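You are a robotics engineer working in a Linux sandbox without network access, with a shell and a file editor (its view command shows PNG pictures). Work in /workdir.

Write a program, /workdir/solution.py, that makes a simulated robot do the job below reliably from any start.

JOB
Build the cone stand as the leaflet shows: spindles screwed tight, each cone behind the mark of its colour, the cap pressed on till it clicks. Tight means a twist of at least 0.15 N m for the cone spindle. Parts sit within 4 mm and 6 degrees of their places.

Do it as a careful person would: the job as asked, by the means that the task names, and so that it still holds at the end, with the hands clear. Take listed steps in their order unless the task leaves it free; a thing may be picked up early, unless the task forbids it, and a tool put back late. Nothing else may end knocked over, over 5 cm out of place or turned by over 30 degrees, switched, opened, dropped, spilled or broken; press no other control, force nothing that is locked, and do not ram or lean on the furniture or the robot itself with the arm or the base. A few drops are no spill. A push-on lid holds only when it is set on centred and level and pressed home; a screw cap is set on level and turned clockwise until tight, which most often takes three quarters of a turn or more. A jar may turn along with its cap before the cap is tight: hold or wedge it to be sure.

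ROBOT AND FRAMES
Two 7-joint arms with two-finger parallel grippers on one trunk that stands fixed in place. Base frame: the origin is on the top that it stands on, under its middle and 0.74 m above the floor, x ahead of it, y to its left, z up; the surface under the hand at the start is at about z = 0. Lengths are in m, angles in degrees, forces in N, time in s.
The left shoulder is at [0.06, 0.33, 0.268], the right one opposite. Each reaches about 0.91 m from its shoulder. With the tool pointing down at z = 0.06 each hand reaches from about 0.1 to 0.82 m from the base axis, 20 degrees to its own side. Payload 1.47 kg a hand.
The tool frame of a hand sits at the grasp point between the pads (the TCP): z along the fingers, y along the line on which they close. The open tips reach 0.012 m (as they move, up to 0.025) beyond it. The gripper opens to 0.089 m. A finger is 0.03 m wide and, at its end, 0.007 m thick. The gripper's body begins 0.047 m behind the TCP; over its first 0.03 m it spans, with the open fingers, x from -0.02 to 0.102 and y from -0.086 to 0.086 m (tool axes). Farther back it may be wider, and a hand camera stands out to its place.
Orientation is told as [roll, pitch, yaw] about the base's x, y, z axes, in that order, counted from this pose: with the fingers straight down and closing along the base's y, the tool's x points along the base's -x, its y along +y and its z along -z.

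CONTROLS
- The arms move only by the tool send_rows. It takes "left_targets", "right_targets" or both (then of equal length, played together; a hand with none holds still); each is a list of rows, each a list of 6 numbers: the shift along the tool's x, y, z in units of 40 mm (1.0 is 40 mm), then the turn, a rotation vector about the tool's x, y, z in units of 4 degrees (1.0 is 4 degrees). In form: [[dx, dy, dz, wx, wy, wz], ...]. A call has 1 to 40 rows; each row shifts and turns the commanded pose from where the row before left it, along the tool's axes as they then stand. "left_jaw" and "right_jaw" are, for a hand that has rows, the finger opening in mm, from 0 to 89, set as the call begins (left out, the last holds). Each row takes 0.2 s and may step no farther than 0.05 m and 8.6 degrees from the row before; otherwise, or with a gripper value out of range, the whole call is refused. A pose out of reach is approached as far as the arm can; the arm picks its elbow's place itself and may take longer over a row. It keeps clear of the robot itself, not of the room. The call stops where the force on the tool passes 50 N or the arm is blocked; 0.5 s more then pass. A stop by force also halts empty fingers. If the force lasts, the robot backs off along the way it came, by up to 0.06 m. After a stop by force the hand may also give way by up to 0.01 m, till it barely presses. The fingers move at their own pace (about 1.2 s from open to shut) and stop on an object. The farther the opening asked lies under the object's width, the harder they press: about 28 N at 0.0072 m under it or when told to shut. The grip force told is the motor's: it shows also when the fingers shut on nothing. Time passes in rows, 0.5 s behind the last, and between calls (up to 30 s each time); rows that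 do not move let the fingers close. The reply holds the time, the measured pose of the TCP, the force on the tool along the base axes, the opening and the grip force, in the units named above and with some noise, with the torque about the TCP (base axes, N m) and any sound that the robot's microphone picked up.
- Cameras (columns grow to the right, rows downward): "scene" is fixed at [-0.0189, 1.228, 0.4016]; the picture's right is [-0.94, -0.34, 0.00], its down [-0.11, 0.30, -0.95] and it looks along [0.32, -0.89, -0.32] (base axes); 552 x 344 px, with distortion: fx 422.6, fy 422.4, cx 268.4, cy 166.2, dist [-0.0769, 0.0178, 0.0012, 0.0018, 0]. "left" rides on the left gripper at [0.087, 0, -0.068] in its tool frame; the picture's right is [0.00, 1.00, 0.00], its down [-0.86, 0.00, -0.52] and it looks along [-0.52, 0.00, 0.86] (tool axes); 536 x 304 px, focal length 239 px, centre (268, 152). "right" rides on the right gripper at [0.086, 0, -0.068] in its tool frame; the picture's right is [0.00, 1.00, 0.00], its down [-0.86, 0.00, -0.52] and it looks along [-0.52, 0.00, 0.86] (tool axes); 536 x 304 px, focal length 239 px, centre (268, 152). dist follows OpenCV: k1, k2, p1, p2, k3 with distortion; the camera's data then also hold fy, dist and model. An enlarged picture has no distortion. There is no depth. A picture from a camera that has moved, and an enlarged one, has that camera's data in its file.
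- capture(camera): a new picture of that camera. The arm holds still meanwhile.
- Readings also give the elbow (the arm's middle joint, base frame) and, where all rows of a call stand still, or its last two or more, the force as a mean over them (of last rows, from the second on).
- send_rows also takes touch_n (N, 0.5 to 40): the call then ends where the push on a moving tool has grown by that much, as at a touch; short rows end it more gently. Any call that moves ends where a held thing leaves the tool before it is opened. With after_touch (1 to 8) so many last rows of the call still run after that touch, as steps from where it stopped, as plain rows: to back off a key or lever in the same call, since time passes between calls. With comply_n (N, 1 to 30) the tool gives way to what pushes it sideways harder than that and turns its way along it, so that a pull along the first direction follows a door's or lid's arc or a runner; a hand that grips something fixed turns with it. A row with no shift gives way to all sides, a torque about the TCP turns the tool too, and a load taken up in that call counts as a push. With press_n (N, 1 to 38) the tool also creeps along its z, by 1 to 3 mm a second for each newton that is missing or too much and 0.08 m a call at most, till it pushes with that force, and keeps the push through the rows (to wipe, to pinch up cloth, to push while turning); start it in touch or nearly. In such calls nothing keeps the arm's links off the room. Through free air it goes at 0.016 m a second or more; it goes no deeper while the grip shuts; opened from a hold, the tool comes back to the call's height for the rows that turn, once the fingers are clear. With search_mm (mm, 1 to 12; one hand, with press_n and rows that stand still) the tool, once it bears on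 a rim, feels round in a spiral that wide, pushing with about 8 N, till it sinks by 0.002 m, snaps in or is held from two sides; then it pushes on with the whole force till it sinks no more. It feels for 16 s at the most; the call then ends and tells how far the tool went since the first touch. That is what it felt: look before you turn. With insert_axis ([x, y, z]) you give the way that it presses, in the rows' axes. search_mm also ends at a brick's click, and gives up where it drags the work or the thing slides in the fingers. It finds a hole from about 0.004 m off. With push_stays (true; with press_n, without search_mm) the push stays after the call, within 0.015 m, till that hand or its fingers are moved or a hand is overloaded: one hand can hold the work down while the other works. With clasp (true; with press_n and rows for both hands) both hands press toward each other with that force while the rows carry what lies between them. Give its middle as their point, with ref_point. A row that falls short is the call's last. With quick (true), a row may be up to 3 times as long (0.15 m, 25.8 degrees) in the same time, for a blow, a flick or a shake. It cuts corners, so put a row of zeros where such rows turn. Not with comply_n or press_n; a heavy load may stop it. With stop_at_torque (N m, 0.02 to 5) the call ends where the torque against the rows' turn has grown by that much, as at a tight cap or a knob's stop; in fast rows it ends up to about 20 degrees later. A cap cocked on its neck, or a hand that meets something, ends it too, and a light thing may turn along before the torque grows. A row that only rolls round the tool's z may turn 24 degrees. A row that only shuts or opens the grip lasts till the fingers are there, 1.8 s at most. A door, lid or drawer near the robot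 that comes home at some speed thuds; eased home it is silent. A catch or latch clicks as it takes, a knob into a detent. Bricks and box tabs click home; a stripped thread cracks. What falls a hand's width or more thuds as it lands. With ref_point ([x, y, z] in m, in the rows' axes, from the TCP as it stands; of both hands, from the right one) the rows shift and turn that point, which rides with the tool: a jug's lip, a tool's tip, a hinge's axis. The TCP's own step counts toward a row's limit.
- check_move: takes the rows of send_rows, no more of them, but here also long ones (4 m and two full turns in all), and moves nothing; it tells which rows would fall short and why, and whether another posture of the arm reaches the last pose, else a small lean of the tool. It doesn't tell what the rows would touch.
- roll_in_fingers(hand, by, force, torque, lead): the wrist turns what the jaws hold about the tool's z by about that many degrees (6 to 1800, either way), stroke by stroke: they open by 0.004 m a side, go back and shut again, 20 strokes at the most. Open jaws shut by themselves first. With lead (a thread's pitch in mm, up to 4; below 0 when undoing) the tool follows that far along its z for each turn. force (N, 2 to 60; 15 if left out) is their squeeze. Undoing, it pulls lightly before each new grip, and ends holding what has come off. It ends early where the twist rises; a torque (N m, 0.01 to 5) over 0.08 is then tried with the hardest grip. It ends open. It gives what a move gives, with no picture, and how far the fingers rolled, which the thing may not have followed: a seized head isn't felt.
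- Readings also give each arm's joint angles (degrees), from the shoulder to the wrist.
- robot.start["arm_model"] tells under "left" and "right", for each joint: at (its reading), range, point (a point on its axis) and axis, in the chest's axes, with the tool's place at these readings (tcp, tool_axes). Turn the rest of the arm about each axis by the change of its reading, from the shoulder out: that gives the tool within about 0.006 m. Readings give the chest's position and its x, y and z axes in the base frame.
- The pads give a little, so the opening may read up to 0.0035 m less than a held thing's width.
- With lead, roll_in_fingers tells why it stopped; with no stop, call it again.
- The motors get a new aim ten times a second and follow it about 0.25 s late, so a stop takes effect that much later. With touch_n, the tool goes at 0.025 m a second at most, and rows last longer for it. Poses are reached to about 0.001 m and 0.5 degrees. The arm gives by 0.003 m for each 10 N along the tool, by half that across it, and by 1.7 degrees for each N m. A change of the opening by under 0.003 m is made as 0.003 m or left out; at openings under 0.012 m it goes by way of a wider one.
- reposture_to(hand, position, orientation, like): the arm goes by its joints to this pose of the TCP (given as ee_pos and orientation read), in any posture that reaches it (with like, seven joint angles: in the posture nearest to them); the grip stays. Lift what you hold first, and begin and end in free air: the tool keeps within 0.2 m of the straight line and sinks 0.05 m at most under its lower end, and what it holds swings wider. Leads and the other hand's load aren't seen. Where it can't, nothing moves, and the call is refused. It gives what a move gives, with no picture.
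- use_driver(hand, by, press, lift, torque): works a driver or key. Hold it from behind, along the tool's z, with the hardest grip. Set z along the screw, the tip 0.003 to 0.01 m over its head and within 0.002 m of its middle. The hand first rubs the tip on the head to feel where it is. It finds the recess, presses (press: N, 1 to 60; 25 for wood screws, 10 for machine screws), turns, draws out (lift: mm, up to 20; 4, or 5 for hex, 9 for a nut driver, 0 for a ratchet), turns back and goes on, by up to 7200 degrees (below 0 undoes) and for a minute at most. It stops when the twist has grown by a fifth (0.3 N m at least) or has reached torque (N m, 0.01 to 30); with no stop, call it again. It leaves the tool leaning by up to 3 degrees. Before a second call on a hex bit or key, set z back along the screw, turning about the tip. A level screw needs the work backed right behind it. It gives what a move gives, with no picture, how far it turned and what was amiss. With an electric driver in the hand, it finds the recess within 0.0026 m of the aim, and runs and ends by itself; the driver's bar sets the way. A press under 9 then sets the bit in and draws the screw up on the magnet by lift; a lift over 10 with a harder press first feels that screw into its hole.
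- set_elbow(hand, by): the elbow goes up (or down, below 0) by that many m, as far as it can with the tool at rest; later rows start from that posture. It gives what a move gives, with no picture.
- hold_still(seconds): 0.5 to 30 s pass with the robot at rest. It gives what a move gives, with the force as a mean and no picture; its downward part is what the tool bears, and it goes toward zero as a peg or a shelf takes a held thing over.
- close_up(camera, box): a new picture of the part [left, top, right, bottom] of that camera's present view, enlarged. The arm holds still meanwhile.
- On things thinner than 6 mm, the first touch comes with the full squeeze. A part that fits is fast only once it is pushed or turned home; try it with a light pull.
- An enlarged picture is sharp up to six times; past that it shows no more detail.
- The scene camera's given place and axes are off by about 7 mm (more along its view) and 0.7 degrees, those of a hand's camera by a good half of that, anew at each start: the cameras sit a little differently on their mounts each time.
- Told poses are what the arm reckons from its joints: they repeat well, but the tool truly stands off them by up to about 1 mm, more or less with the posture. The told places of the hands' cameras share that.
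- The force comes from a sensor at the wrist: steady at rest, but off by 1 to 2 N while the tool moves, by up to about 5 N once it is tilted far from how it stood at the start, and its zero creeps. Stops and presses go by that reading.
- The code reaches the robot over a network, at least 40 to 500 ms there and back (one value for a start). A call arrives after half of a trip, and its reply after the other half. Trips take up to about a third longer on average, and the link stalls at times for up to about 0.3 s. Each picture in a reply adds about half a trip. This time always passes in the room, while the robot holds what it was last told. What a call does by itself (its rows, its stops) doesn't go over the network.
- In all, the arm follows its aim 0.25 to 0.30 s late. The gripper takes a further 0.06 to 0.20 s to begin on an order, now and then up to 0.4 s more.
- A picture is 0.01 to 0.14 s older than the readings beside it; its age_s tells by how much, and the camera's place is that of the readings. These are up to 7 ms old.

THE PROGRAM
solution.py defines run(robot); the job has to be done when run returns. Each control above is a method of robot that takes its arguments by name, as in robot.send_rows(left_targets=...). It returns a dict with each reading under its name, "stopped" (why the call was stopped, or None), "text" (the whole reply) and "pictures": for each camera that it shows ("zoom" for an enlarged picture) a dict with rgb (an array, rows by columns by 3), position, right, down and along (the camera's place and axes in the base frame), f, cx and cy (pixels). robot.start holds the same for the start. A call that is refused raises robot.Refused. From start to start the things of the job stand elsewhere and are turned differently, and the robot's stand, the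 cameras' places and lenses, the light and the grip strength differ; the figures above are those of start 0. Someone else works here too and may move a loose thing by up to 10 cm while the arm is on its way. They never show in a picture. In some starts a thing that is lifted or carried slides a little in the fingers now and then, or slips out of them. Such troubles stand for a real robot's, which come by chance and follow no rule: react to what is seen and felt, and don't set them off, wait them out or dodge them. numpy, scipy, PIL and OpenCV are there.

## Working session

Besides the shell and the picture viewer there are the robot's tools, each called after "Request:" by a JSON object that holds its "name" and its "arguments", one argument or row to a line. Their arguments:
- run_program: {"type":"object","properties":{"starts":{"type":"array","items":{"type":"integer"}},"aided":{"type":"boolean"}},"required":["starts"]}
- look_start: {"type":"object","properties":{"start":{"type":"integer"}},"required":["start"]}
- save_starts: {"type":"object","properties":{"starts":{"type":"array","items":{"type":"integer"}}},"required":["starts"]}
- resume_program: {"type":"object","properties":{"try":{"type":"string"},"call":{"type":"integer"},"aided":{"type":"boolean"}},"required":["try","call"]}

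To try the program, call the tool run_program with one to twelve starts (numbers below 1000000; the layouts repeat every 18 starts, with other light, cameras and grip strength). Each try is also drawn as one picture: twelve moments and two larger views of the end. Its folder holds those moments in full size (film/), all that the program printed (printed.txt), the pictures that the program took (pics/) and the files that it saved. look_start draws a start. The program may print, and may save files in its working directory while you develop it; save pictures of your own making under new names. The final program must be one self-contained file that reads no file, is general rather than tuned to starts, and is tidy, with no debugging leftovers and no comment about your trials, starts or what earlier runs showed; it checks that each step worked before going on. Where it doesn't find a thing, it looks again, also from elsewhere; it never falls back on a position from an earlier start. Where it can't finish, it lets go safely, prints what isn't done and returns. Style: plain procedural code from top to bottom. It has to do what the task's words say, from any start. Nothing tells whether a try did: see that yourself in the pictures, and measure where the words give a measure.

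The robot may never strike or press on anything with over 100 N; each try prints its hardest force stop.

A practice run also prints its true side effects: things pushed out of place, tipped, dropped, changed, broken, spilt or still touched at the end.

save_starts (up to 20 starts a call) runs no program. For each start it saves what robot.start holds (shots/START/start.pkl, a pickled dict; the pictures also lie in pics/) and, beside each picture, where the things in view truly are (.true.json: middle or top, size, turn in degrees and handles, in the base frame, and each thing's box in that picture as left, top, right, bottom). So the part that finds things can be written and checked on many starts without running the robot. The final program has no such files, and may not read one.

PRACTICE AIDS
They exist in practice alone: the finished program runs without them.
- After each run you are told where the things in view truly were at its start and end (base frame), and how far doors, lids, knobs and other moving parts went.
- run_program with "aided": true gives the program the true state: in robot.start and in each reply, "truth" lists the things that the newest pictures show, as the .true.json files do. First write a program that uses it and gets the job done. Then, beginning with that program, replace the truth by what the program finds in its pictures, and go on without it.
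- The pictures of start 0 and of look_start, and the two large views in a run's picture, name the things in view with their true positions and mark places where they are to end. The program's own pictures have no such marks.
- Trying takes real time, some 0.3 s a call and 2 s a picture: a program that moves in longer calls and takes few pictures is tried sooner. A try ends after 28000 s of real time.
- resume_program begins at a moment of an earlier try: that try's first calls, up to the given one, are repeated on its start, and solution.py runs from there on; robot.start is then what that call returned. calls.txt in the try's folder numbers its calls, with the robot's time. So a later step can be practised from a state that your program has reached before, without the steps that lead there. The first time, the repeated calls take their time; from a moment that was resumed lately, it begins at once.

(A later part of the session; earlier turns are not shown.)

```bash
cd /workdir
for d in runs/022_*; do echo "== $d"; grep -E "NOTE (drop|found|first)|PRINT|Error|DETOUR|shove" $d/log.txt | grep -v "Not done" | sed -E "s/NOTE //; s/'//g; s/ +/ /g; s/centre: //; s/foot_top_z: //; s/PRINT //" | cut -c1-110 | awk '/^drop [a-z]/ && !/result/{sub(/.* at /,""); at=$0; next} /drop result/{sub(/drop result /,""); printf "\n  %s from %s:", $0, at; next} {printf " | %s", substr($0,1,45)} END{print ""}'; done
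```

```text
== runs/022_start72
 | first 1 | the spindle slipped out of the fingers
  1 spindle {[0.225, 0.485, 0.087], yaw: 76.0, tilt: 0, [0.039, 0.134]} from [225.3 484.7 119.6]: | the spindle slipped out of the fingers
  2 spindle {[0.343, 0.321, 0.01], yaw: -86.0, tilt: 93, [-0.01, 0.03]} from [323.3 295.5 162.6]: | found spindle | DETOUR to [360.6 660.9 13.3] lean 94 cost 7.3 | the spindle slipped out of the fingers
  3 spindle {[0.256, 0.381, 0.033], yaw: -109.0, tilt: 102, [0.01, 0.057]} from [343.5 322.4 120.4]: | no spindle is to be seen | the yellow cone slipped out of the fingers
  4 yellow cone {[0.432, 0.416, 0.034], yaw: 95.0, tilt: 97, [-0.037, 0.104]} from [333.9 422.9 257. ]: | found yellow cone | DETOUR to [370.1 611. 46.3] lean 99 cost 5.3  | the yellow cone jams above its place | the lower pole slipped out of the fingers
  5 lower pole {[0.385, 0.274, 0.087], yaw: -92.0, tilt: 0, [0.012, 0.162]} from [384.2 273.6 118.7]: | found lower pole | the upper pole slipped out of the fingers
  6 upper pole {[0.381, 0.106, 0.027], yaw: 90.0, tilt: 105, [-0.007, 0.06]} from [383.6 187. 229.4]: | found wrongly | the upper pole is not where it was | the bar slipped out of the fingers
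  7 bar {[0.296, 0.363, 0.03], yaw: 8.0, tilt: 92, [-0.005, 0.064]} from [279.7 402.5 381.9]: | no bar is to be seen | found base [224.2 399.4 0. ] lean 0 | the cap is not where it was | found cap [ 87.7 230.1 0. ] lean 0 | the cap slipped out of the fingers
  8 cap {[0.165, 0.217, 0.012], yaw: 100.0, tilt: 98, [-0.006, 0.031]} from [ 94. 229. 104.2]: | found cap | the cap slipped out of the fingers
  9 cap {[0.19, 0.202, 0.009], yaw: -18.0, tilt: 0, [0.0, 0.018]} from [159.8 221.1 48.3]: | found cap
== runs/022_start73
 | first 4 | the lower pole slipped out of the fingers
  1 lower pole {[0.323, 0.394, 0.075], yaw: -59.0, tilt: 0, [0.0, 0.15]} from [341.3 382.3 167. ]: | found wrongly | the lower pole is not where it was | the upper pole slipped out of the fingers
  2 upper pole {[0.316, 0.285, 0.01], yaw: 76.0, tilt: 92, [-0.005, 0.025]} from [268.6 469.4 349.1]: | found upper pole | found base [225.3 450.3 0. ] lean 0 | the upper pole has shifted | the upper pole slipped out of the fingers
  3 upper pole {[0.308, 0.281, 0.01], yaw: 75.0, tilt: 92, [-0.005, 0.025]} from [313.8 286.1 236.6]: | found upper pole | the upper pole is not where it was | the bar slipped out of the fingers
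  4 bar {[0.302, 0.451, 0.024], yaw: 27.0, tilt: 169, [-0.001, 0.05]} from [264.4 464.2 381. ]: | found wrongly | found base [225.5 450.2 0. ] lean 0 | the cap slipped out of the fingers | the left hand did not get where it should (ou
== runs/022_start74
 | first 2 | the yellow cone slipped out of the fingers
  1 yellow cone {[0.225, 0.536, 0.105], yaw: 46.0, tilt: 0, [0.021, 0.189]} from [224.3 535.7 156.5]: | the red cone slipped out of the fingers
  2 red cone {[0.421, 0.425, 0.034], yaw: 90.0, tilt: 97, [-0.037, 0.104]} from [306.1 439.7 237.4]: | found red cone | the lower pole slipped out of the fingers
  3 lower pole {[0.314, 0.452, 0.022], yaw: -40.0, tilt: 79, [0.0, 0.045]} from [375.7 341.8 155.8]: | found wrongly | the lower pole is not where it was | the upper pole slipped out of the fingers
  4 upper pole {[0.379, 0.397, 0.01], yaw: -60.0, tilt: 92, [-0.005, 0.025]} from [273.3 466.2 345.6]: | no upper pole is to be seen | found base [224.6 449.4 0. ] lean 0 | the bar slipped out of the fingers
  5 bar {[0.367, 0.371, 0.024], yaw: 44.0, tilt: 14, [0.002, 0.046]} from [280.1 433.6 320.2]: | found wrongly | the cap slipped out of the fingers
  6 cap {[0.247, 0.175, 0.009], yaw: 30.0, tilt: 180, [0.0, 0.018]} from [220.8 255.6 150.6]: | found cap | the cap slipped out of the fingers
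  7 cap {[0.481, 0.342, 0.009], yaw: 74.0, tilt: 180, [0.0, 0.018]} from [269.8 431.6 305.9]: | found cap
== runs/022_start75
 | first 2 | the yellow cone slipped out of the fingers
  1 yellow cone {[0.468, 0.341, 0.034], yaw: 47.0, tilt: 97, [-0.037, 0.104]} from [370.7 408. 239.4]: | found yellow cone | the red cone slipped out of the fingers
  2 red cone {[0.411, 0.497, 0.034], yaw: -67.0, tilt: 97, [-0.037, 0.104]} from [307.7 425.5 236.9]: | found red cone | the lower pole slipped out of the fingers
  3 lower pole {[0.25, 0.478, 0.033], yaw: -71.0, tilt: 84, [0.015, 0.051]} from [308.9 410.7 170.6]: | found wrongly | the upper pole slipped out of the fingers
  4 upper pole {[0.385, 0.235, 0.094], yaw: -90.0, tilt: 0, [0.012, 0.176]} from [385.9 234.7 130.7]: | found upper pole | the bar slipped out of the fingers
  5 bar {[0.337, 0.209, 0.008], yaw: 142.0, tilt: 0, [0.0, 0.016]} from [302.3 134. 162.7]: | found bar | DETOUR to [276. 98.1 0. ] lean 0 cost 5.1 [ 4 | the bar slipped out of the fingers
  6 bar {[0.337, 0.212, 0.008], yaw: 136.0, tilt: 0, [0.0, 0.016]} from [336.2 207.8 86. ]: | found bar | the cap slipped out of the fingers
  7 cap {[0.25, 0.135, 0.009], yaw: -55.0, tilt: 0, [0.0, 0.018]} from [235.9 246.8 82. ]: | found cap | the cap slipped out of the fingers
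  8 cap {[0.302, 0.273, 0.012], yaw: -36.0, tilt: 98, [-0.006, 0.03]} from [334. 289. 217.6]: | found cap
== runs/022_start76
 | first 2 | the yellow cone slipped out of the fingers
  1 yellow cone {[0.318, 0.343, 0.035], yaw: -17.0, tilt: 97, [-0.039, 0.109]} from [372.6 431. 231.5]: | found yellow cone | the yellow cone is not where it was | found yellow cone [325.1 426.8 46.3] lean 99 | the yellow cone is not where it was | found yellow cone [325.4 426.7 46.3] lean 99 | DETOUR to [293.2 795.1 46.3] lean 99 cost 5.9 | the red cone slipped out of the fingers
  2 red cone {[0.221, 0.364, 0.105], yaw: -97.0, tilt: 0, [0.021, 0.189]} from [224.7 364.9 185.7]: | the upper pole slipped out of the fingers
  3 upper pole {[0.338, 0.375, 0.082], yaw: -87.0, tilt: 0, [0.0, 0.164]} from [340.9 374.3 234. ]: | no upper pole is to be seen | the upper pole is not where it was | the bar slipped out of the fingers
  4 bar {[0.268, 0.43, 0.026], yaw: 1.0, tilt: 180, [0.018, 0.034]} from [289.1 442.6 382.9]: | found wrongly | found base [223.8 450. 0. ] lean 0 | the cap slipped out of the fingers
  5 cap {[0.271, 0.348, 0.036], yaw: 146.0, tilt: 157, [0.022, 0.05]} from [269.3 288.5 154. ]: | found wrongly
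== runs/022_start77
 | first 4 | DETOUR to [331.7 40.7 13.3] lean 94 cost 8.7  | the upper pole slipped out of the fingers
  1 upper pole {[0.254, 0.373, 0.032], yaw: 88.0, tilt: 84, [0.008, 0.056]} from [336. 325.8 242.7]: | no upper pole is to be seen | the upper pole is not where it was | the bar slipped out of the fingers
  2 bar {[0.305, 0.448, 0.029], yaw: 69.0, tilt: 90, [-0.005, 0.062]} from [270.3 414.3 380.2]: | no bar is to be seen | found base [223.8 399.2 0. ] lean 0 | the cap slipped out of the fingers
  3 cap {[0.219, 0.356, 0.043], yaw: 123.0, tilt: 127, [0.024, 0.063]} from [240.5 333.3 296.4]: | no cap is to be seen
== runs/022_start78
 | first 2 | the spindle has shifted | DETOUR to [271. 726.9 0. ] lean 0 cost 4.5 [- | the yellow cone slipped out of the fingers
  1 yellow cone {[0.357, 0.573, 0.084], yaw: 120.0, tilt: 0, [0.0, 0.168]} from [291. 519.8 241.7]: | found wrongly | the red cone is not where it was | found red cone [357.2 573.6 0. ] lean 0 | the red cone slipped out of the fingers
  2 red cone {[0.225, 0.364, 0.105], yaw: 81.0, tilt: 0, [0.021, 0.189]} from [224.3 365.8 174.6]: | the lower pole slipped out of the fingers
  3 lower pole {[0.27, 0.403, 0.034], yaw: -103.0, tilt: 77, [0.007, 0.062]} from [376.5 336.8 157.2]: | found wrongly | the lower pole is not where it was | the upper pole slipped out of the fingers
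  4 upper pole {[0.221, 0.414, 0.132], yaw: -121.0, tilt: 18, [0.049, 0.215]} from [224.4 451.4 295.2]: | found wrongly | found base [224.9 450.2 0. ] lean 0 | the bar slipped out of the fingers | found bar [209.1 86.5 0. ] lean 0 | the upper pole is not where it was | the bar slipped out of the fingers
  5 bar {[0.358, 0.364, 0.023], yaw: -180.0, tilt: 171, [0.0, 0.046]} from [328.1 395. 382.4]: | found wrongly | found base [224.4 450.2 0. ] lean 0 | the cap slipped out of the fingers
  6 cap {[0.083, 0.23, 0.009], yaw: -57.0, tilt: 180, [0.0, 0.018]} from [188.8 263.1 83. ]: | found cap | the upper pole is not where it was | the cap slipped out of the fingers
  7 cap {[0.528, 0.748, 0.012], yaw: -139.0, tilt: 98, [-0.003, 0.028]} from [240.2 448.3 371.7]: | found wrongly
== runs/022_start80
 | first 0 | there is no way to take the dish | there is no way to take the dish | there is no way to take the dish | there is no way to take the dish | DETOUR to [ 489.5 -365.4 13.3] lean 94 cost 5 | the spindle slipped out of the fingers
  1 spindle {[0.289, -0.367, 0.01], yaw: 68.0, tilt: 94, [-0.008, 0.028]} from [ 253.2 -363.5 87.6]: | found spindle | DETOUR to [141.6 87.7 13.3] lean 94 cost 5.9  | the yellow cone slipped out of the fingers
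  2 yellow cone {[0.411, -0.228, 0.034], yaw: 68.0, tilt: 97, [-0.037, 0.104]} from [ 358.7 -130.7 255.4]: | found yellow cone | DETOUR to [ 371.3 -110.4 46.3] lean 99 cost 5 | the red cone slipped out of the fingers
  3 red cone {[0.271, -0.196, 0.102], yaw: -163.0, tilt: 0, [0.018, 0.186]} from [ 278.1 -193.2 251.5]: | found wrongly | the lower pole slipped out of the fingers
  4 lower pole {[0.35, -0.066, 0.022], yaw: 105.0, tilt: 101, [0.0, 0.044]} from [ 241.7 -156. 171.4]: | found wrongly | the lower pole is not where it was | the upper pole slipped out of the fingers
  5 upper pole {[0.259, -0.177, 0.026], yaw: 12.0, tilt: 90, [0.014, 0.038]} from [ 302.6 -147.7 349.3]: | found wrongly | found base [ 225.2 -150. 0. ] lean 0 | the bar slipped out of the fingers
  6 bar {[0.314, -0.444, 0.008], yaw: 111.0, tilt: 0, [0.0, 0.016]} from [ 313.2 -442.9 139.6]: | found bar | the cap is not where it was | found cap [ 37.3 -210.7 0. ] lean 0 | the cap slipped out of the fingers
  7 cap {[0.113, -0.233, 0.012], yaw: -37.0, tilt: 98, [-0.003, 0.028]} from [ 61.7 -165.5 103.2]: | found cap
== runs/022_start82
 | first 2 | the dish slipped out of the fingers | found dish [ 356.2 -289.7 0. ] lean 0 | there is no way to take the dish | there is no way to take the dish | there is no way to take the dish | the fingers met something on the way to the s | DETOUR to [ 485.5 -280.8 13.3] lean 94 cost 5 | DETOUR to [ 486.7 -280.7 13.3] lean 94 cost 5 | the yellow cone slipped out of the fingers
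  1 yellow cone {[0.205, -0.097, 0.105], yaw: 51.0, tilt: 0, [0.021, 0.189]} from [205.1 -97.7 189.5]: | the red cone slipped out of the fingers
  2 red cone {[0.324, -0.217, 0.108], yaw: 46.0, tilt: 6, [0.019, 0.197]} from [ 325.5 -218.9 213.9]: | the lower pole slipped out of the fingers
  3 lower pole {[0.265, -0.159, 0.093], yaw: -135.0, tilt: 0, [0.018, 0.168]} from [ 265.4 -158.8 110.1]: | the bar slipped out of the fingers
  4 bar {[0.575, -0.389, 0.012], yaw: 5.0, tilt: 90, [0.0, 0.024]} from [ 534.9 -258.6 295.6]: | found bar | the bar is not where it was | found bar [ 575.2 -387.7 0. ] lean 0 | the bar is not where it was | found bar [ 575.4 -388.7 0. ] lean 0 | the bar is not where it was | the cap slipped out of the fingers
  5 cap {[0.194, -0.247, 0.012], yaw: -157.0, tilt: 98, [-0.003, 0.028]} from [ 287.3 -385.8 215.3]: | found cap | the cap is not where it was | found cap [ 193.5 -247.4 0. ] lean 0 | the cap is not where it was | found cap [ 193.4 -247.4 0. ] lean 0 | DETOUR to [312.9 32.3 0. ] lean 0 cost 6.1 [  | the cap slipped out of the fingers
  6 cap {[0.251, -0.336, 0.009], yaw: 128.0, tilt: 180, [0.0, 0.018]} from [ 195.6 -250.4 156.6]: | found cap
== runs/022_start83
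 | first 2 | DETOUR to [244.7 643.7 13.3] lean 94 cost 5.9 | the yellow cone slipped out of the fingers
  1 yellow cone {[0.223, 0.487, 0.105], yaw: 95.0, tilt: 0, [0.021, 0.189]} from [225. 485. 257.8]: | found wrongly | the red cone slipped out of the fingers
  2 red cone {[0.408, 0.548, 0.084], yaw: 91.0, tilt: 0, [0.0, 0.168]} from [388.6 542.3 136.6]: | found red cone | the lower pole slipped out of the fingers
  3 lower pole {[0.385, 0.275, 0.087], yaw: -96.0, tilt: 0, [0.012, 0.162]} from [385.8 275.6 127.6]: | found lower pole | the upper pole slipped out of the fingers
  4 upper pole {[0.357, 0.407, 0.019], yaw: -80.0, tilt: 100, [-0.007, 0.045]} from [271.8 376.9 296.6]: | found wrongly | the bar slipped out of the fingers
  5 bar {[0.423, 0.314, 0.014], yaw: -82.0, tilt: 45, [0.0, 0.028]} from [413.4 264.7 266.2]: | found bar | the bar is not where it was | found bar [423.5 313.1 0. ] lean 0 | the bar is not where it was | found bar [423.3 313.8 0. ] lean 0 | the bar is not where it was | the cap slipped out of the fingers
  6 cap {[0.342, 0.096, 0.012], yaw: -153.0, tilt: 98, [-0.006, 0.031]} from [185.7 226.7 188.8]: | found cap | the upper pole is not where it was | found base [225. 399.6 0. ] lean 0 | the upper pole is not where it was | the cap slipped out of the fingers
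  7 cap {[0.127, 0.378, 0.009], yaw: -167.0, tilt: 180, [0.0, 0.018]} from [260.4 415.1 384.7]: | found cap
== runs/022_start86
 | first 0 | the dish slipped out of the fingers
  1 dish {[0.225, 0.486, 0.025], yaw: -62.0, tilt: 0, [0.018, 0.032]} from [224.9 485.9 30.2]: | the dish slipped out of the fingers
  2 dish {[0.204, 0.676, 0.007], yaw: -49.0, tilt: 0, [0.0, 0.014]} from [205.1 678.1 81.4]: | found dish | the dish slipped out of the fingers
  3 dish {[0.226, 0.315, 0.025], yaw: -159.0, tilt: 0, [0.018, 0.032]} from [225.5 316.2 120.5]: | the spindle slipped out of the fingers
  4 spindle {[0.296, 0.17, 0.048], yaw: -5.0, tilt: 0, [0.0, 0.095]} from [295.9 171.2 83.1]: | found spindle | the spindle slipped out of the fingers
  5 spindle {[0.23, 0.196, 0.01], yaw: 83.0, tilt: 94, [-0.007, 0.028]} from [295.4 171.2 88.1]: | found spindle | the spindle slipped out of the fingers | found spindle [280.5 196.5 13.3] lean 94 | DETOUR to [177.7 683.6 13.3] lean 94 cost 5.6 | the yellow cone slipped out of the fingers
  6 yellow cone {[0.369, 0.472, 0.034], yaw: 10.0, tilt: 97, [-0.037, 0.104]} from [411.7 376.7 189.7]: | found yellow cone | the red cone slipped out of the fingers
  7 red cone {[0.223, 0.314, 0.105], yaw: 36.0, tilt: 0, [0.021, 0.189]} from [225.4 316.2 188.9]: | the lower pole slipped out of the fingers
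  8 lower pole {[0.225, 0.4, 0.093], yaw: -90.0, tilt: 0, [0.018, 0.168]} from [223.9 401.1 163.4]: | the upper pole slipped out of the fingers
  9 upper pole {[0.334, 0.27, 0.029], yaw: -39.0, tilt: 87, [0.012, 0.045]} from [383.9 204.3 171.3]: | found wrongly | the bar slipped out of the fingers
  10 bar {[0.227, 0.4, 0.197], yaw: 91.0, tilt: 0, [0.189, 0.205]} from [228.4 400.1 354.4]: | no bar is to be seen
== runs/022_start89
 | first 1 | the dish is not where it was | found dish [439.5 631.5 0. ] lean 0 | the spindle slipped out of the fingers
  1 spindle {[0.267, 0.401, 0.066], yaw: 44.0, tilt: 0, [0.018, 0.113]} from [273.1 389.7 129.4]: | found wrongly | the yellow cone slipped out of the fingers
  2 yellow cone {[0.421, 0.426, 0.034], yaw: 93.0, tilt: 97, [-0.037, 0.104]} from [317.7 436.9 201.3]: | found yellow cone | DETOUR to [199.2 702.2 46.3] lean 99 cost 5.4 | the red cone slipped out of the fingers
  3 red cone {[0.252, 0.329, 0.155], yaw: -21.0, tilt: 36, [0.048, 0.262]} from [241. 319.7 256.1]: | no red cone is to be seen | the lower pole slipped out of the fingers
  4 lower pole {[0.225, 0.4, 0.093], yaw: -90.0, tilt: 0, [0.018, 0.168]} from [225.4 399.8 99.7]: | the bar slipped out of the fingers
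  5 bar {[0.038, 0.144, 0.008], yaw: -5.0, tilt: 0, [0.0, 0.016]} from [ 41.2 159.9 82.3]: | no clear way for the left hand | no clear way for the left hand | no clear way for the left hand | the fingers met something on the way to the c | no clear way for the left hand | Trouble: no clear way for the left hand. | Trouble: no clear way for the left hand. | Trouble: no clear way for the left hand.
```

```bash
cd /workdir && ls && wc -l src/*.py dev/*
```

```text
dev
pics
runs
shots
solution.py
src
start0
tmp
   187 src/10_shapes.py
   231 src/20_arm.py
   153 src/30_move.py
   222 src/40_vision.py
   126 src/50_find.py
   197 src/55_look.py
   206 src/60_plan.py
   154 src/70_handle.py
   441 src/80_job.py
     6 dev/build.sh
    41 dev/drop.py
    33 dev/e1.py
    51 dev/e2.py
    13 dev/e3.py
    57 dev/e_drop.py
     8 dev/ed.py
    72 dev/fit0.py
   106 dev/lib0.py
    21 dev/lib1.py
    42 dev/off.py
     1 dev/r1.py
    15 dev/r2.py
    25 dev/truthworld.py
   104 dev/wrap.py
    70 dev/x1.py
     9 dev/x2.py
  2591 total
```

```bash
cd /workdir && cat src/10_shapes.py src/20_arm.py
```

```text
"""Builds the cone stand in the leaflet's order.

Every thing is a pose and a few convex pieces. The same pieces are laid over the hand cameras'
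pictures to measure where the thing is, and are used to keep the hands clear of it.
Poses are 4 x 4 matrices in the base frame, in metres; angles are in degrees.
"""
import itertools
from types import SimpleNamespace

import cv2
import numpy as np
from numpy.linalg import inv, norm
from scipy.spatial import ConvexHull
from scipy.spatial.transform import Rotation

HANDS = ("left", "right")
state = SimpleNamespace()


class Failed(Exception):
    """A step cannot be done."""


# ---------------------------------------------------------------- poses

DOWN = np.diag([-1.0, 1.0, -1.0, 1.0])


def shift(x=0.0, y=0.0, z=0.0):
    pose = np.eye(4)
    pose[:3, 3] = x, y, z
    return pose


def turn(x=0.0, y=0.0, z=0.0):
    pose = np.eye(4)
    pose[:3, :3] = Rotation.from_rotvec([x, y, z], degrees=True).as_matrix()
    return pose


def apply(pose, points):
    return np.asarray(points) @ pose[:3, :3].T + pose[:3, 3]


def rotation_vector(pose):
    return Rotation.from_matrix(pose[:3, :3]).as_rotvec(degrees=True)


def heading(vector):
    return np.degrees(np.arctan2(vector[1], vector[0]))


def wrapped(angle):
    return (angle + 180) % 360 - 180


def lean(pose):
    """How far the pose's z axis is from upright."""
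    return np.degrees(np.arccos(np.clip(pose[2, 2], -1, 1)))


def apart(a, b):
    return norm(a[:3, 3] - b[:3, 3])


def is_like(a, b, distance, angle):
    return apart(a, b) < distance and norm(rotation_vector(inv(a) @ b)) < angle


def raised(pose, by):
    return shift(z=by) @ pose


def level(pose):
    """The frame at the pose's origin with the base's axes."""
    return shift(*pose[:3, 3])


# ---------------------------------------------------------------- shapes (in mm)

# A tone is the mix of red, green and blue in which a piece is brighter than what lies round it,
# and then the weight given to an edge of any other colour.
LIGHT, DARK = (0.34, 0.33, 0.33, 0.3), (-0.34, -0.33, -0.33, 0)
WARM, BLUE = (1.0, 0.0, -1.0, 0), (-0.8, 0.0, 0.8, 0)
RED, YELLOW, GREEN = (1.0, -0.7, -0.3, 0), (0.5, 0.5, -1.0, 0), (-1.0, 0.7, 0.3, 0)
CREAM, PAINT, CHROME = (1.0, 0.3, -0.9, 0), (1.0, 0.3, -0.9, 0.3), (0, 0, 0, 0.4)


def block(length, width, bottom, top, x=0, y=0):
    return np.array([[x + a * length / 2, y + b * width / 2, z]
                     for a in (-1, 1) for b in (-1, 1) for z in {bottom, top}], float)


def lathe(*profile, x=0, y=0):
    angles = np.linspace(0, 2 * np.pi, 36, endpoint=False)
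    return np.array([[x + r * np.cos(a), y + r * np.sin(a), z] for r, z in profile for a in angles])


def piece(points, tone=None, solid=True, opaque=True):
    """A convex piece. Its outline is looked for if it has a tone. If solid it blocks, if opaque it hides."""
    points = np.asarray(points, float) / 1000
    planes = np.unique(ConvexHull(points).equations.round(7), axis=0) if opaque else None
    return SimpleNamespace(points=points, tone=tone, planes=planes, solid=solid, opaque=opaque)


def face(points, tone):
    return piece(points, tone, solid=False, opaque=False)


def cone_shape(tone):
    return [piece(lathe((45.7, 0), (45.7, 5), (30, 26)), GREEN),
            piece(lathe((26, 26), (26, 136), (23.7, 153), (13.8, 165)), tone),
            piece(lathe((13.4, 165), (13.4, 172)), GREEN)]


def on_leaflet(left, right, bottom, top, back=0):
    """A rectangle on the leaflet's leaning sheet."""
    return apply(shift(y=back - 96.5) @ turn(x=-27), [[x, 0, z] for x in (left, right) for z in (bottom, top)])


STUD_X, MARK_X, MARK_Y, SLAB_TOP, STUD_TOP, SOCKET_TOP = 85, 32, -55, 18, 42, 52
SHAPES = {
    "base": [piece(block(300, 136, 0, SLAB_TOP)),
             face(block(24, 16, SLAB_TOP, SLAB_TOP, -MARK_X, MARK_Y), WARM),
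             face(block(24, 16, SLAB_TOP, SLAB_TOP, MARK_X, MARK_Y), WARM),
             piece(block(28, 28, SLAB_TOP, SOCKET_TOP), PAINT),
             face(block(28, 28, SOCKET_TOP, SOCKET_TOP), LIGHT),
             piece(lathe((4, SLAB_TOP), (4, STUD_TOP - 1), (3, STUD_TOP), x=-STUD_X), CHROME),
             piece(lathe((4, SLAB_TOP), (4, STUD_TOP - 1), (3, STUD_TOP), x=STUD_X), CHROME)],
    "leaflet": [piece(np.vstack([on_leaflet(-210, 210, 0, 297), block(420, 193, 0, 0)])),
                face(on_leaflet(25, 175, 12, 82, -0.5), DARK)],
    "backdrop": [piece(block(3000, 200, 0, 1000, y=210))],
    "finished stand": [piece(block(24, 24, 0, 304)), piece(block(190, 24, 280, 296))]
                      + [piece(lathe(*profile, x=x)) for x in (-STUD_X, STUD_X)
                         for profile in (((58, 18), (58, 28), (26, 46)), ((26, 46), (26, 192)))],
    "rack": [piece(block(150, 60, 0, 12), WARM),
             piece(block(44, 44, 12, 33, -45)),
             piece(block(44, 44, 12, 33, 45))],
    "dish": [piece(lathe((52, 0), (54, 3))),
             piece(lathe((52, 0), (57.7, 9)), CREAM, solid=False),
             piece(lathe((12, 3), (12, 14))),
             face(lathe((4.5, 14)), DARK)],
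    "spindle": [piece(lathe((12, 0), (12, 20)), BLUE),
                piece(lathe((11, 20), (7.6, 85.5), (2.8, 95)), BLUE)],
    "red cone": cone_shape(RED),
    "yellow cone": cone_shape(YELLOW),
    "lower pole": [piece(block(16, 16, 0, 150), PAINT),
                   face(block(15.2, 15.2, 150, 150), CHROME)],
    "upper pole": [piece(block(23.6, 23.6, 0, 32), CHROME),
                   piece(block(16, 16, 32, 140), PAINT),
                   face(block(15.2, 15.2, 140, 140), CHROME),
                   piece(block(9.4, 9.4, 140, 163.4), CHROME),
                   face(block(8.2, 8.2, 164, 164), CHROME)],
    "bar": [piece(block(24, 24, 0, 16), CREAM),
            face(block(10.6, 10.6, 16, 16), DARK),
            piece(block(64, 12, 0, 12, -44), CREAM),
            piece(block(64, 12, 0, 12, 44), CREAM),
            piece(lathe((9.5, 0), (9.5, 14), x=-85), RED),
            piece(lathe((9.5, 0), (9.5, 14), x=85), RED)],
    "cap": [piece(lathe((12.25, 0), (12.25, 14.6), (11.4, 16.7), (9.2, 18)), DARK)],
}


def new_thing(kind, pose):
    """A loose thing. Once it is built in it has a carrier and a side, and is done when it is also fast."""
    return SimpleNamespace(kind=kind, pose=pose, pieces=SHAPES[kind], carrier=None, side=None, done=False,
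                           lost=False, detours=0)


def corners(thing):
    return np.vstack([p.points for p in thing.pieces])


def middle(thing):
    points = corners(thing)
    return apply(thing.pose, (points.min(0) + points.max(0)) / 2)


def top(thing):
    return apply(thing.pose, corners(thing))[:, 2].max()


def placed_planes(planes, pose):
    normals = planes[:, :3] @ pose[:3, :3].T
    return np.c_[normals, planes[:, 3] - normals @ pose[:3, 3]]


# ---------------------------------------------------------------- the arms' build

def act(control, **arguments):
    try:
        reply = getattr(state.robot, control)(**arguments)
    except state.robot.Refused as refusal:
        raise Failed("the robot refused: %s" % refusal) from refusal
    if "left_ee_pos" in reply:
        state.reading = reply
    return reply


def tcp(hand):
    pose = shift(*state.reading[hand + "_ee_pos"])
    pose[:3, :3] = Rotation.from_euler("xyz", state.reading[hand + "_orientation"], degrees=True).as_matrix()
    return pose @ DOWN


def joints(hand):
    return np.array(state.reading[hand + "_joint angles"], float)


def gap(hand):
    return state.reading[hand + "_finger_gap"]


def force(hand):
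    return np.array(state.reading[hand + "_contact_force"], float)


def other(hand):
    return HANDS[1 - HANDS.index(hand)]


def straight_arm(model, chest):
    """The arm's joint points, axes and tool with all joints at zero."""
    points, axes = np.array(model["point"]) + chest, np.array(model["axis"], float)
    tool = shift(*(np.array(model["tcp"]) + chest))
    tool[:3, :3] = np.array(model["tool_axes"]).T
    for j, angle in enumerate(model["at"]):
        back = shift(*points[j]) @ turn(*(-angle * axes[j] / norm(axes[j]))) @ shift(*-points[j])
        points[j + 1:] = apply(back, points[j + 1:])
        axes[j + 1:] = axes[j + 1:] @ back[:3, :3].T
        tool = back @ tool
    return SimpleNamespace(points=points, signs=axes.round().sum(1), tip=tool[:3, 3], tool=tool[:3, :3].round(),
                           limits=np.array(model["range"], float), shoulder=points[1],
                           column=SimpleNamespace(pose=shift(*points[1, :2]), pieces=COLUMN))


def about(axis, angles):
    """Rotation matrices about x, y or z (0, 1, 2), one for each angle in radians."""
    i, j = (axis + 1) % 3, (axis + 2) % 3
    matrices = np.tile(np.eye(3), (len(angles), 1, 1))
    matrices[:, i, i] = matrices[:, j, j] = np.cos(angles)
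    matrices[:, j, i], matrices[:, i, j] = np.sin(angles), -np.sin(angles)
    return matrices


def forward(hand, postures):
    """The joint points and the tool's pose for each row of joint angles."""
    arm = state.arms[hand]
    angles = np.radians(np.atleast_2d(postures) * arm.signs)
    rotation, points = np.eye(3), [np.tile(arm.points[0], (len(angles), 1))]
    for j, link in enumerate(np.diff(np.vstack([arm.points, arm.tip]), axis=0)):
        rotation = rotation @ about(1 if j % 2 else 2, angles[:, j])
        points.append(points[-1] + rotation @ link)
    poses = np.tile(np.eye(4), (len(angles), 1, 1))
    poses[:, :3, :3], poses[:, :3, 3] = rotation @ arm.tool, points[-1]
    return np.stack(points, 1), poses


def postures(hand, pose):
    """All joint angles that reach the pose, with the last joint taken in small steps."""
    arm = state.arms[hand]
    points, flange = arm.points, pose[:3, :3] @ arm.tool.T
    q7 = np.radians(np.arange(-168, 168.1, 1.5))
    frame6 = flange @ about(2, -q7)
    reach = pose[:3, 3] - flange @ (arm.tip - points[6]) - frame6 @ (points[6] - points[5]) - points[0]
    upper, fore = points[3] - points[0], points[5] - points[3]
    length = norm(reach, axis=1)
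    bend = (length ** 2 - upper @ upper - fore @ fore) / (2 * norm(upper) * norm(fore))
    q4 = np.arccos(np.clip(bend, -1, 1)) + np.arctan2(upper[0], upper[2]) - np.arctan2(fore[0], fore[2])
    elbow = about(1, q4)
    line0 = upper + elbow @ fore
    line0 /= norm(line0, axis=1, keepdims=True)
    side0 = np.cross([0, 1, 0], line0)
    line = reach / length[:, None]
    along = (frame6[:, :, 1] * line).sum(1)
    across = frame6[:, :, 1] - along[:, None] * line
    cosine = -(elbow[:, :, 2] * line0).sum(1) * along / (
        (elbow[:, :, 2] * side0).sum(1) * norm(across, axis=1) + 1e-12)
    across /= norm(across, axis=1, keepdims=True) + 1e-12
    exists = (np.abs(bend) < 1) & (np.abs(cosine) < 1)
    found = []
    for swivel in (1, -1):
        sine = swivel * np.sqrt(np.clip(1 - cosine ** 2, 0, 1))
        side = cosine[:, None] * across + sine[:, None] * np.cross(line, across)
        frame3 = (np.stack([line, side, np.cross(line, side)], 2)
                  @ np.stack([line0, side0, np.cross(line0, side0)], 1))
        wrist = (frame3 @ elbow).transpose(0, 2, 1) @ frame6
        q5, q6 = np.arctan2(-wrist[:, 0, 1], wrist[:, 1, 1]), np.arctan2(-wrist[:, 2, 0], wrist[:, 2, 2])
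        for sign in (1, -1):
            q1 = np.arctan2(sign * frame3[:, 1, 2], sign * frame3[:, 0, 2])
            q2 = sign * np.arccos(np.clip(frame3[:, 2, 2], -1, 1))
            q3 = np.arctan2(sign * frame3[:, 2, 1], -sign * frame3[:, 2, 0])
            found.append(np.stack([q1, q2, q3, q4, q5, q6, q7], 1)[exists])
    found = np.degrees(np.vstack(found)) * arm.signs
    return found[((found > arm.limits[:, 0] + 3) & (found < arm.limits[:, 1] - 3)).all(1)]


def awkwardness(angles):
    """Zero with the elbow up and every joint well within its range."""
    q1, q2, q3, q4, q5, q6, q7 = np.moveaxis(angles, -1, 0)
    return ((np.abs(q3) + np.abs(q5)) / 60 + np.maximum(q4 - 172, 0) / 4 + np.maximum(15 - q4, 0) / 10
            + np.maximum(np.abs(q7) - 120, 0) / 30 + np.maximum(np.abs(q1) - 140, 0) / 20
            + np.maximum(np.abs(q2) - 95, 0) / 10 + np.maximum(np.abs(q6 - 70) - 55, 0) / 25)


def posture(hand, pose, near=None):
    """The least awkward joint angles for the pose, or those close to `near`; None if out of reach."""
    found = postures(hand, pose)
    if not len(found):
        return None
    cost = awkwardness(found)
    if near is not None:
        cost = cost + norm(found - near, axis=1) / 20
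    return found[cost.argmin()]


# ---------------------------------------------------------------- clearance

def finger_tip(opening):
    """How far the fingertips reach beyond the TCP."""
    return np.sqrt(0.055 ** 2 - (opening / 2 - 0.0089) ** 2) - 0.030


def balls(xs, ys, zs, radius):
    return np.array([[x, y, z, radius] for x in xs for y in ys for z in zs], float) / 1000


HAND_BODY = np.vstack([
    balls([4], [-26, 0, 26], [-72, -98, -125], 29), balls([0], [0], [-150, -190, -230], 48),
    balls([-44], [-6, 6], [-91, -107], 17), balls([90], [0], [-82], 20),
    balls([42], [0], [-116], 12), balls([58], [0], [-105], 11), balls([73], [0], [-94], 11)])


def hand_balls(opening):
    """The hand as balls (x, y, z, radius) in the tool frame."""
    half, tip = opening * 500, finger_tip(opening) * 1000
    knuckle = np.interp(half, [0, 16, 44.5], [51, 66, 86]), np.interp(half, [0, 16, 44.5], [-38, -45, -67])
    finger = [balls([-11.5, -4, 4, 11.5], [half + 3.5], tip - np.array([3.5, 11, 19, 27, 35]), 3.6),
              balls([0], [half + 6], tip - np.array([16, 28]), 8)]
    for part in np.linspace(0, 1, 4):
        y, z = (1 - part) * np.array([half + 12, tip - 45]) + part * (np.array(knuckle) - [11, 4])
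        finger.append(balls([-6, 6], [y], [z], 12))
    finger = np.vstack(finger)
    return np.vstack([finger, finger * [1, -1, 1, 1], HAND_BODY])


def moved_balls(poses, local):
    poses = np.reshape(poses, (-1, 4, 4))
    centres = local[:, :3] @ poses[:, :3, :3].transpose(0, 2, 1) + poses[:, None, :3, 3]
    return np.c_[centres.reshape(-1, 3), np.tile(local[:, 3], len(poses))]


def arm_balls(hand, angles):
    """Balls along the upper arm and the forearm with their housings, for each row of joint angles."""
    shoulder, elbow, wrist = np.moveaxis(forward(hand, angles)[0][:, [1, 3, 5]], 1, 0)
    upper, fore = elbow - shoulder, wrist - elbow
    inward = 0.072 if hand == "right" else -0.072
    by_shoulder = inward * about(2, np.radians(np.atleast_2d(angles)[:, 0] * state.arms[hand].signs[0]))[:, :, 1]
    by_elbow = -inward * np.cross(upper, fore) / norm(np.cross(upper, fore), axis=1, keepdims=True)
    centres = ([shoulder + by_shoulder + part * upper for part in (0, 0.2, 0.4)]
               + [shoulder + part * upper for part in (0.2, 0.4, 0.6, 0.8, 1)]
               + [elbow + by_elbow + part * fore for part in (0, 0.2, 0.4)]
               + [elbow + part * fore for part in (0.4, 0.6, 0.8, 1)])
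    return np.c_[np.vstack(centres), np.full(len(upper) * len(centres), 0.053)]


def robot_balls(hand):
    return np.vstack([moved_balls(tcp(hand), hand_balls(gap(hand))), arm_balls(hand, joints(hand))])


COLUMN = [piece(lathe((64, 0), (64, 12))), piece(lathe((50, 0), (50, 200))),
          piece(lathe((50, 170), (68, 230), (68, 300), (50, 330)))]
BULGE = [piece(lathe((35, 200), (68, 235), (68, 450)))]
MAST = SimpleNamespace(pose=np.eye(4), pieces=[piece(lathe((48, 0), (48, 120))),
                                               piece(lathe((40, 0), (40, 700), x=-20))])
TABLE = SimpleNamespace(pose=np.eye(4), pieces=[piece(block(4000, 4000, -500, 0))])


def fixtures():
    return [arm.column for arm in state.arms.values()] + [MAST] + state.bulges


def solids(things, quality="solid"):
    """For each piece that is solid, or opaque: its planes, and the two corners of the box round it."""
    found = []
    for thing in things:
        for part in thing.pieces:
            if getattr(part, quality):
                points = apply(thing.pose, part.points)
                found.append((placed_planes(part.planes, thing.pose), points.min(0), points.max(0)))
    return found


def clearance(spheres, obstacles, enough=0.05):
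    """The least distance between the balls and the obstacles, told up to `enough`."""
    least, centres, radii = enough, spheres[:, :3], spheres[:, 3]
    low, high = centres - radii[:, None] - enough, centres + radii[:, None] + enough
    for planes, bottom, ceiling in obstacles:
        near = ((high > bottom) & (low < ceiling)).all(1)
        if near.any():
            beyond = (centres[near] @ planes[:, :3].T + planes[:, 3]).max(1)
            boxed = norm(np.maximum(0, np.maximum(bottom - centres[near], centres[near] - ceiling)), axis=1)
            least = min(least, (np.maximum(beyond, np.where(boxed > 0, boxed, -1)) - radii[near]).min())
    return least


def ball_clearance(first, second):
    return (norm(first[:, None, :3] - second[:, :3], axis=2) - first[:, None, 3] - second[:, 3]).min()


def line_of(start, end, step=0.012):
    """Poses from start to end, on a straight line and with an even turn."""
    twist = rotation_vector(inv(start) @ end)
    count = int(max(1, np.ceil(apart(start, end) / step), np.ceil(norm(twist) / 8)))
    return [shift(*(end[:3, 3] - start[:3, 3]) * part) @ start @ turn(*twist * part)
            for part in np.linspace(0, 1, count + 1)]
```

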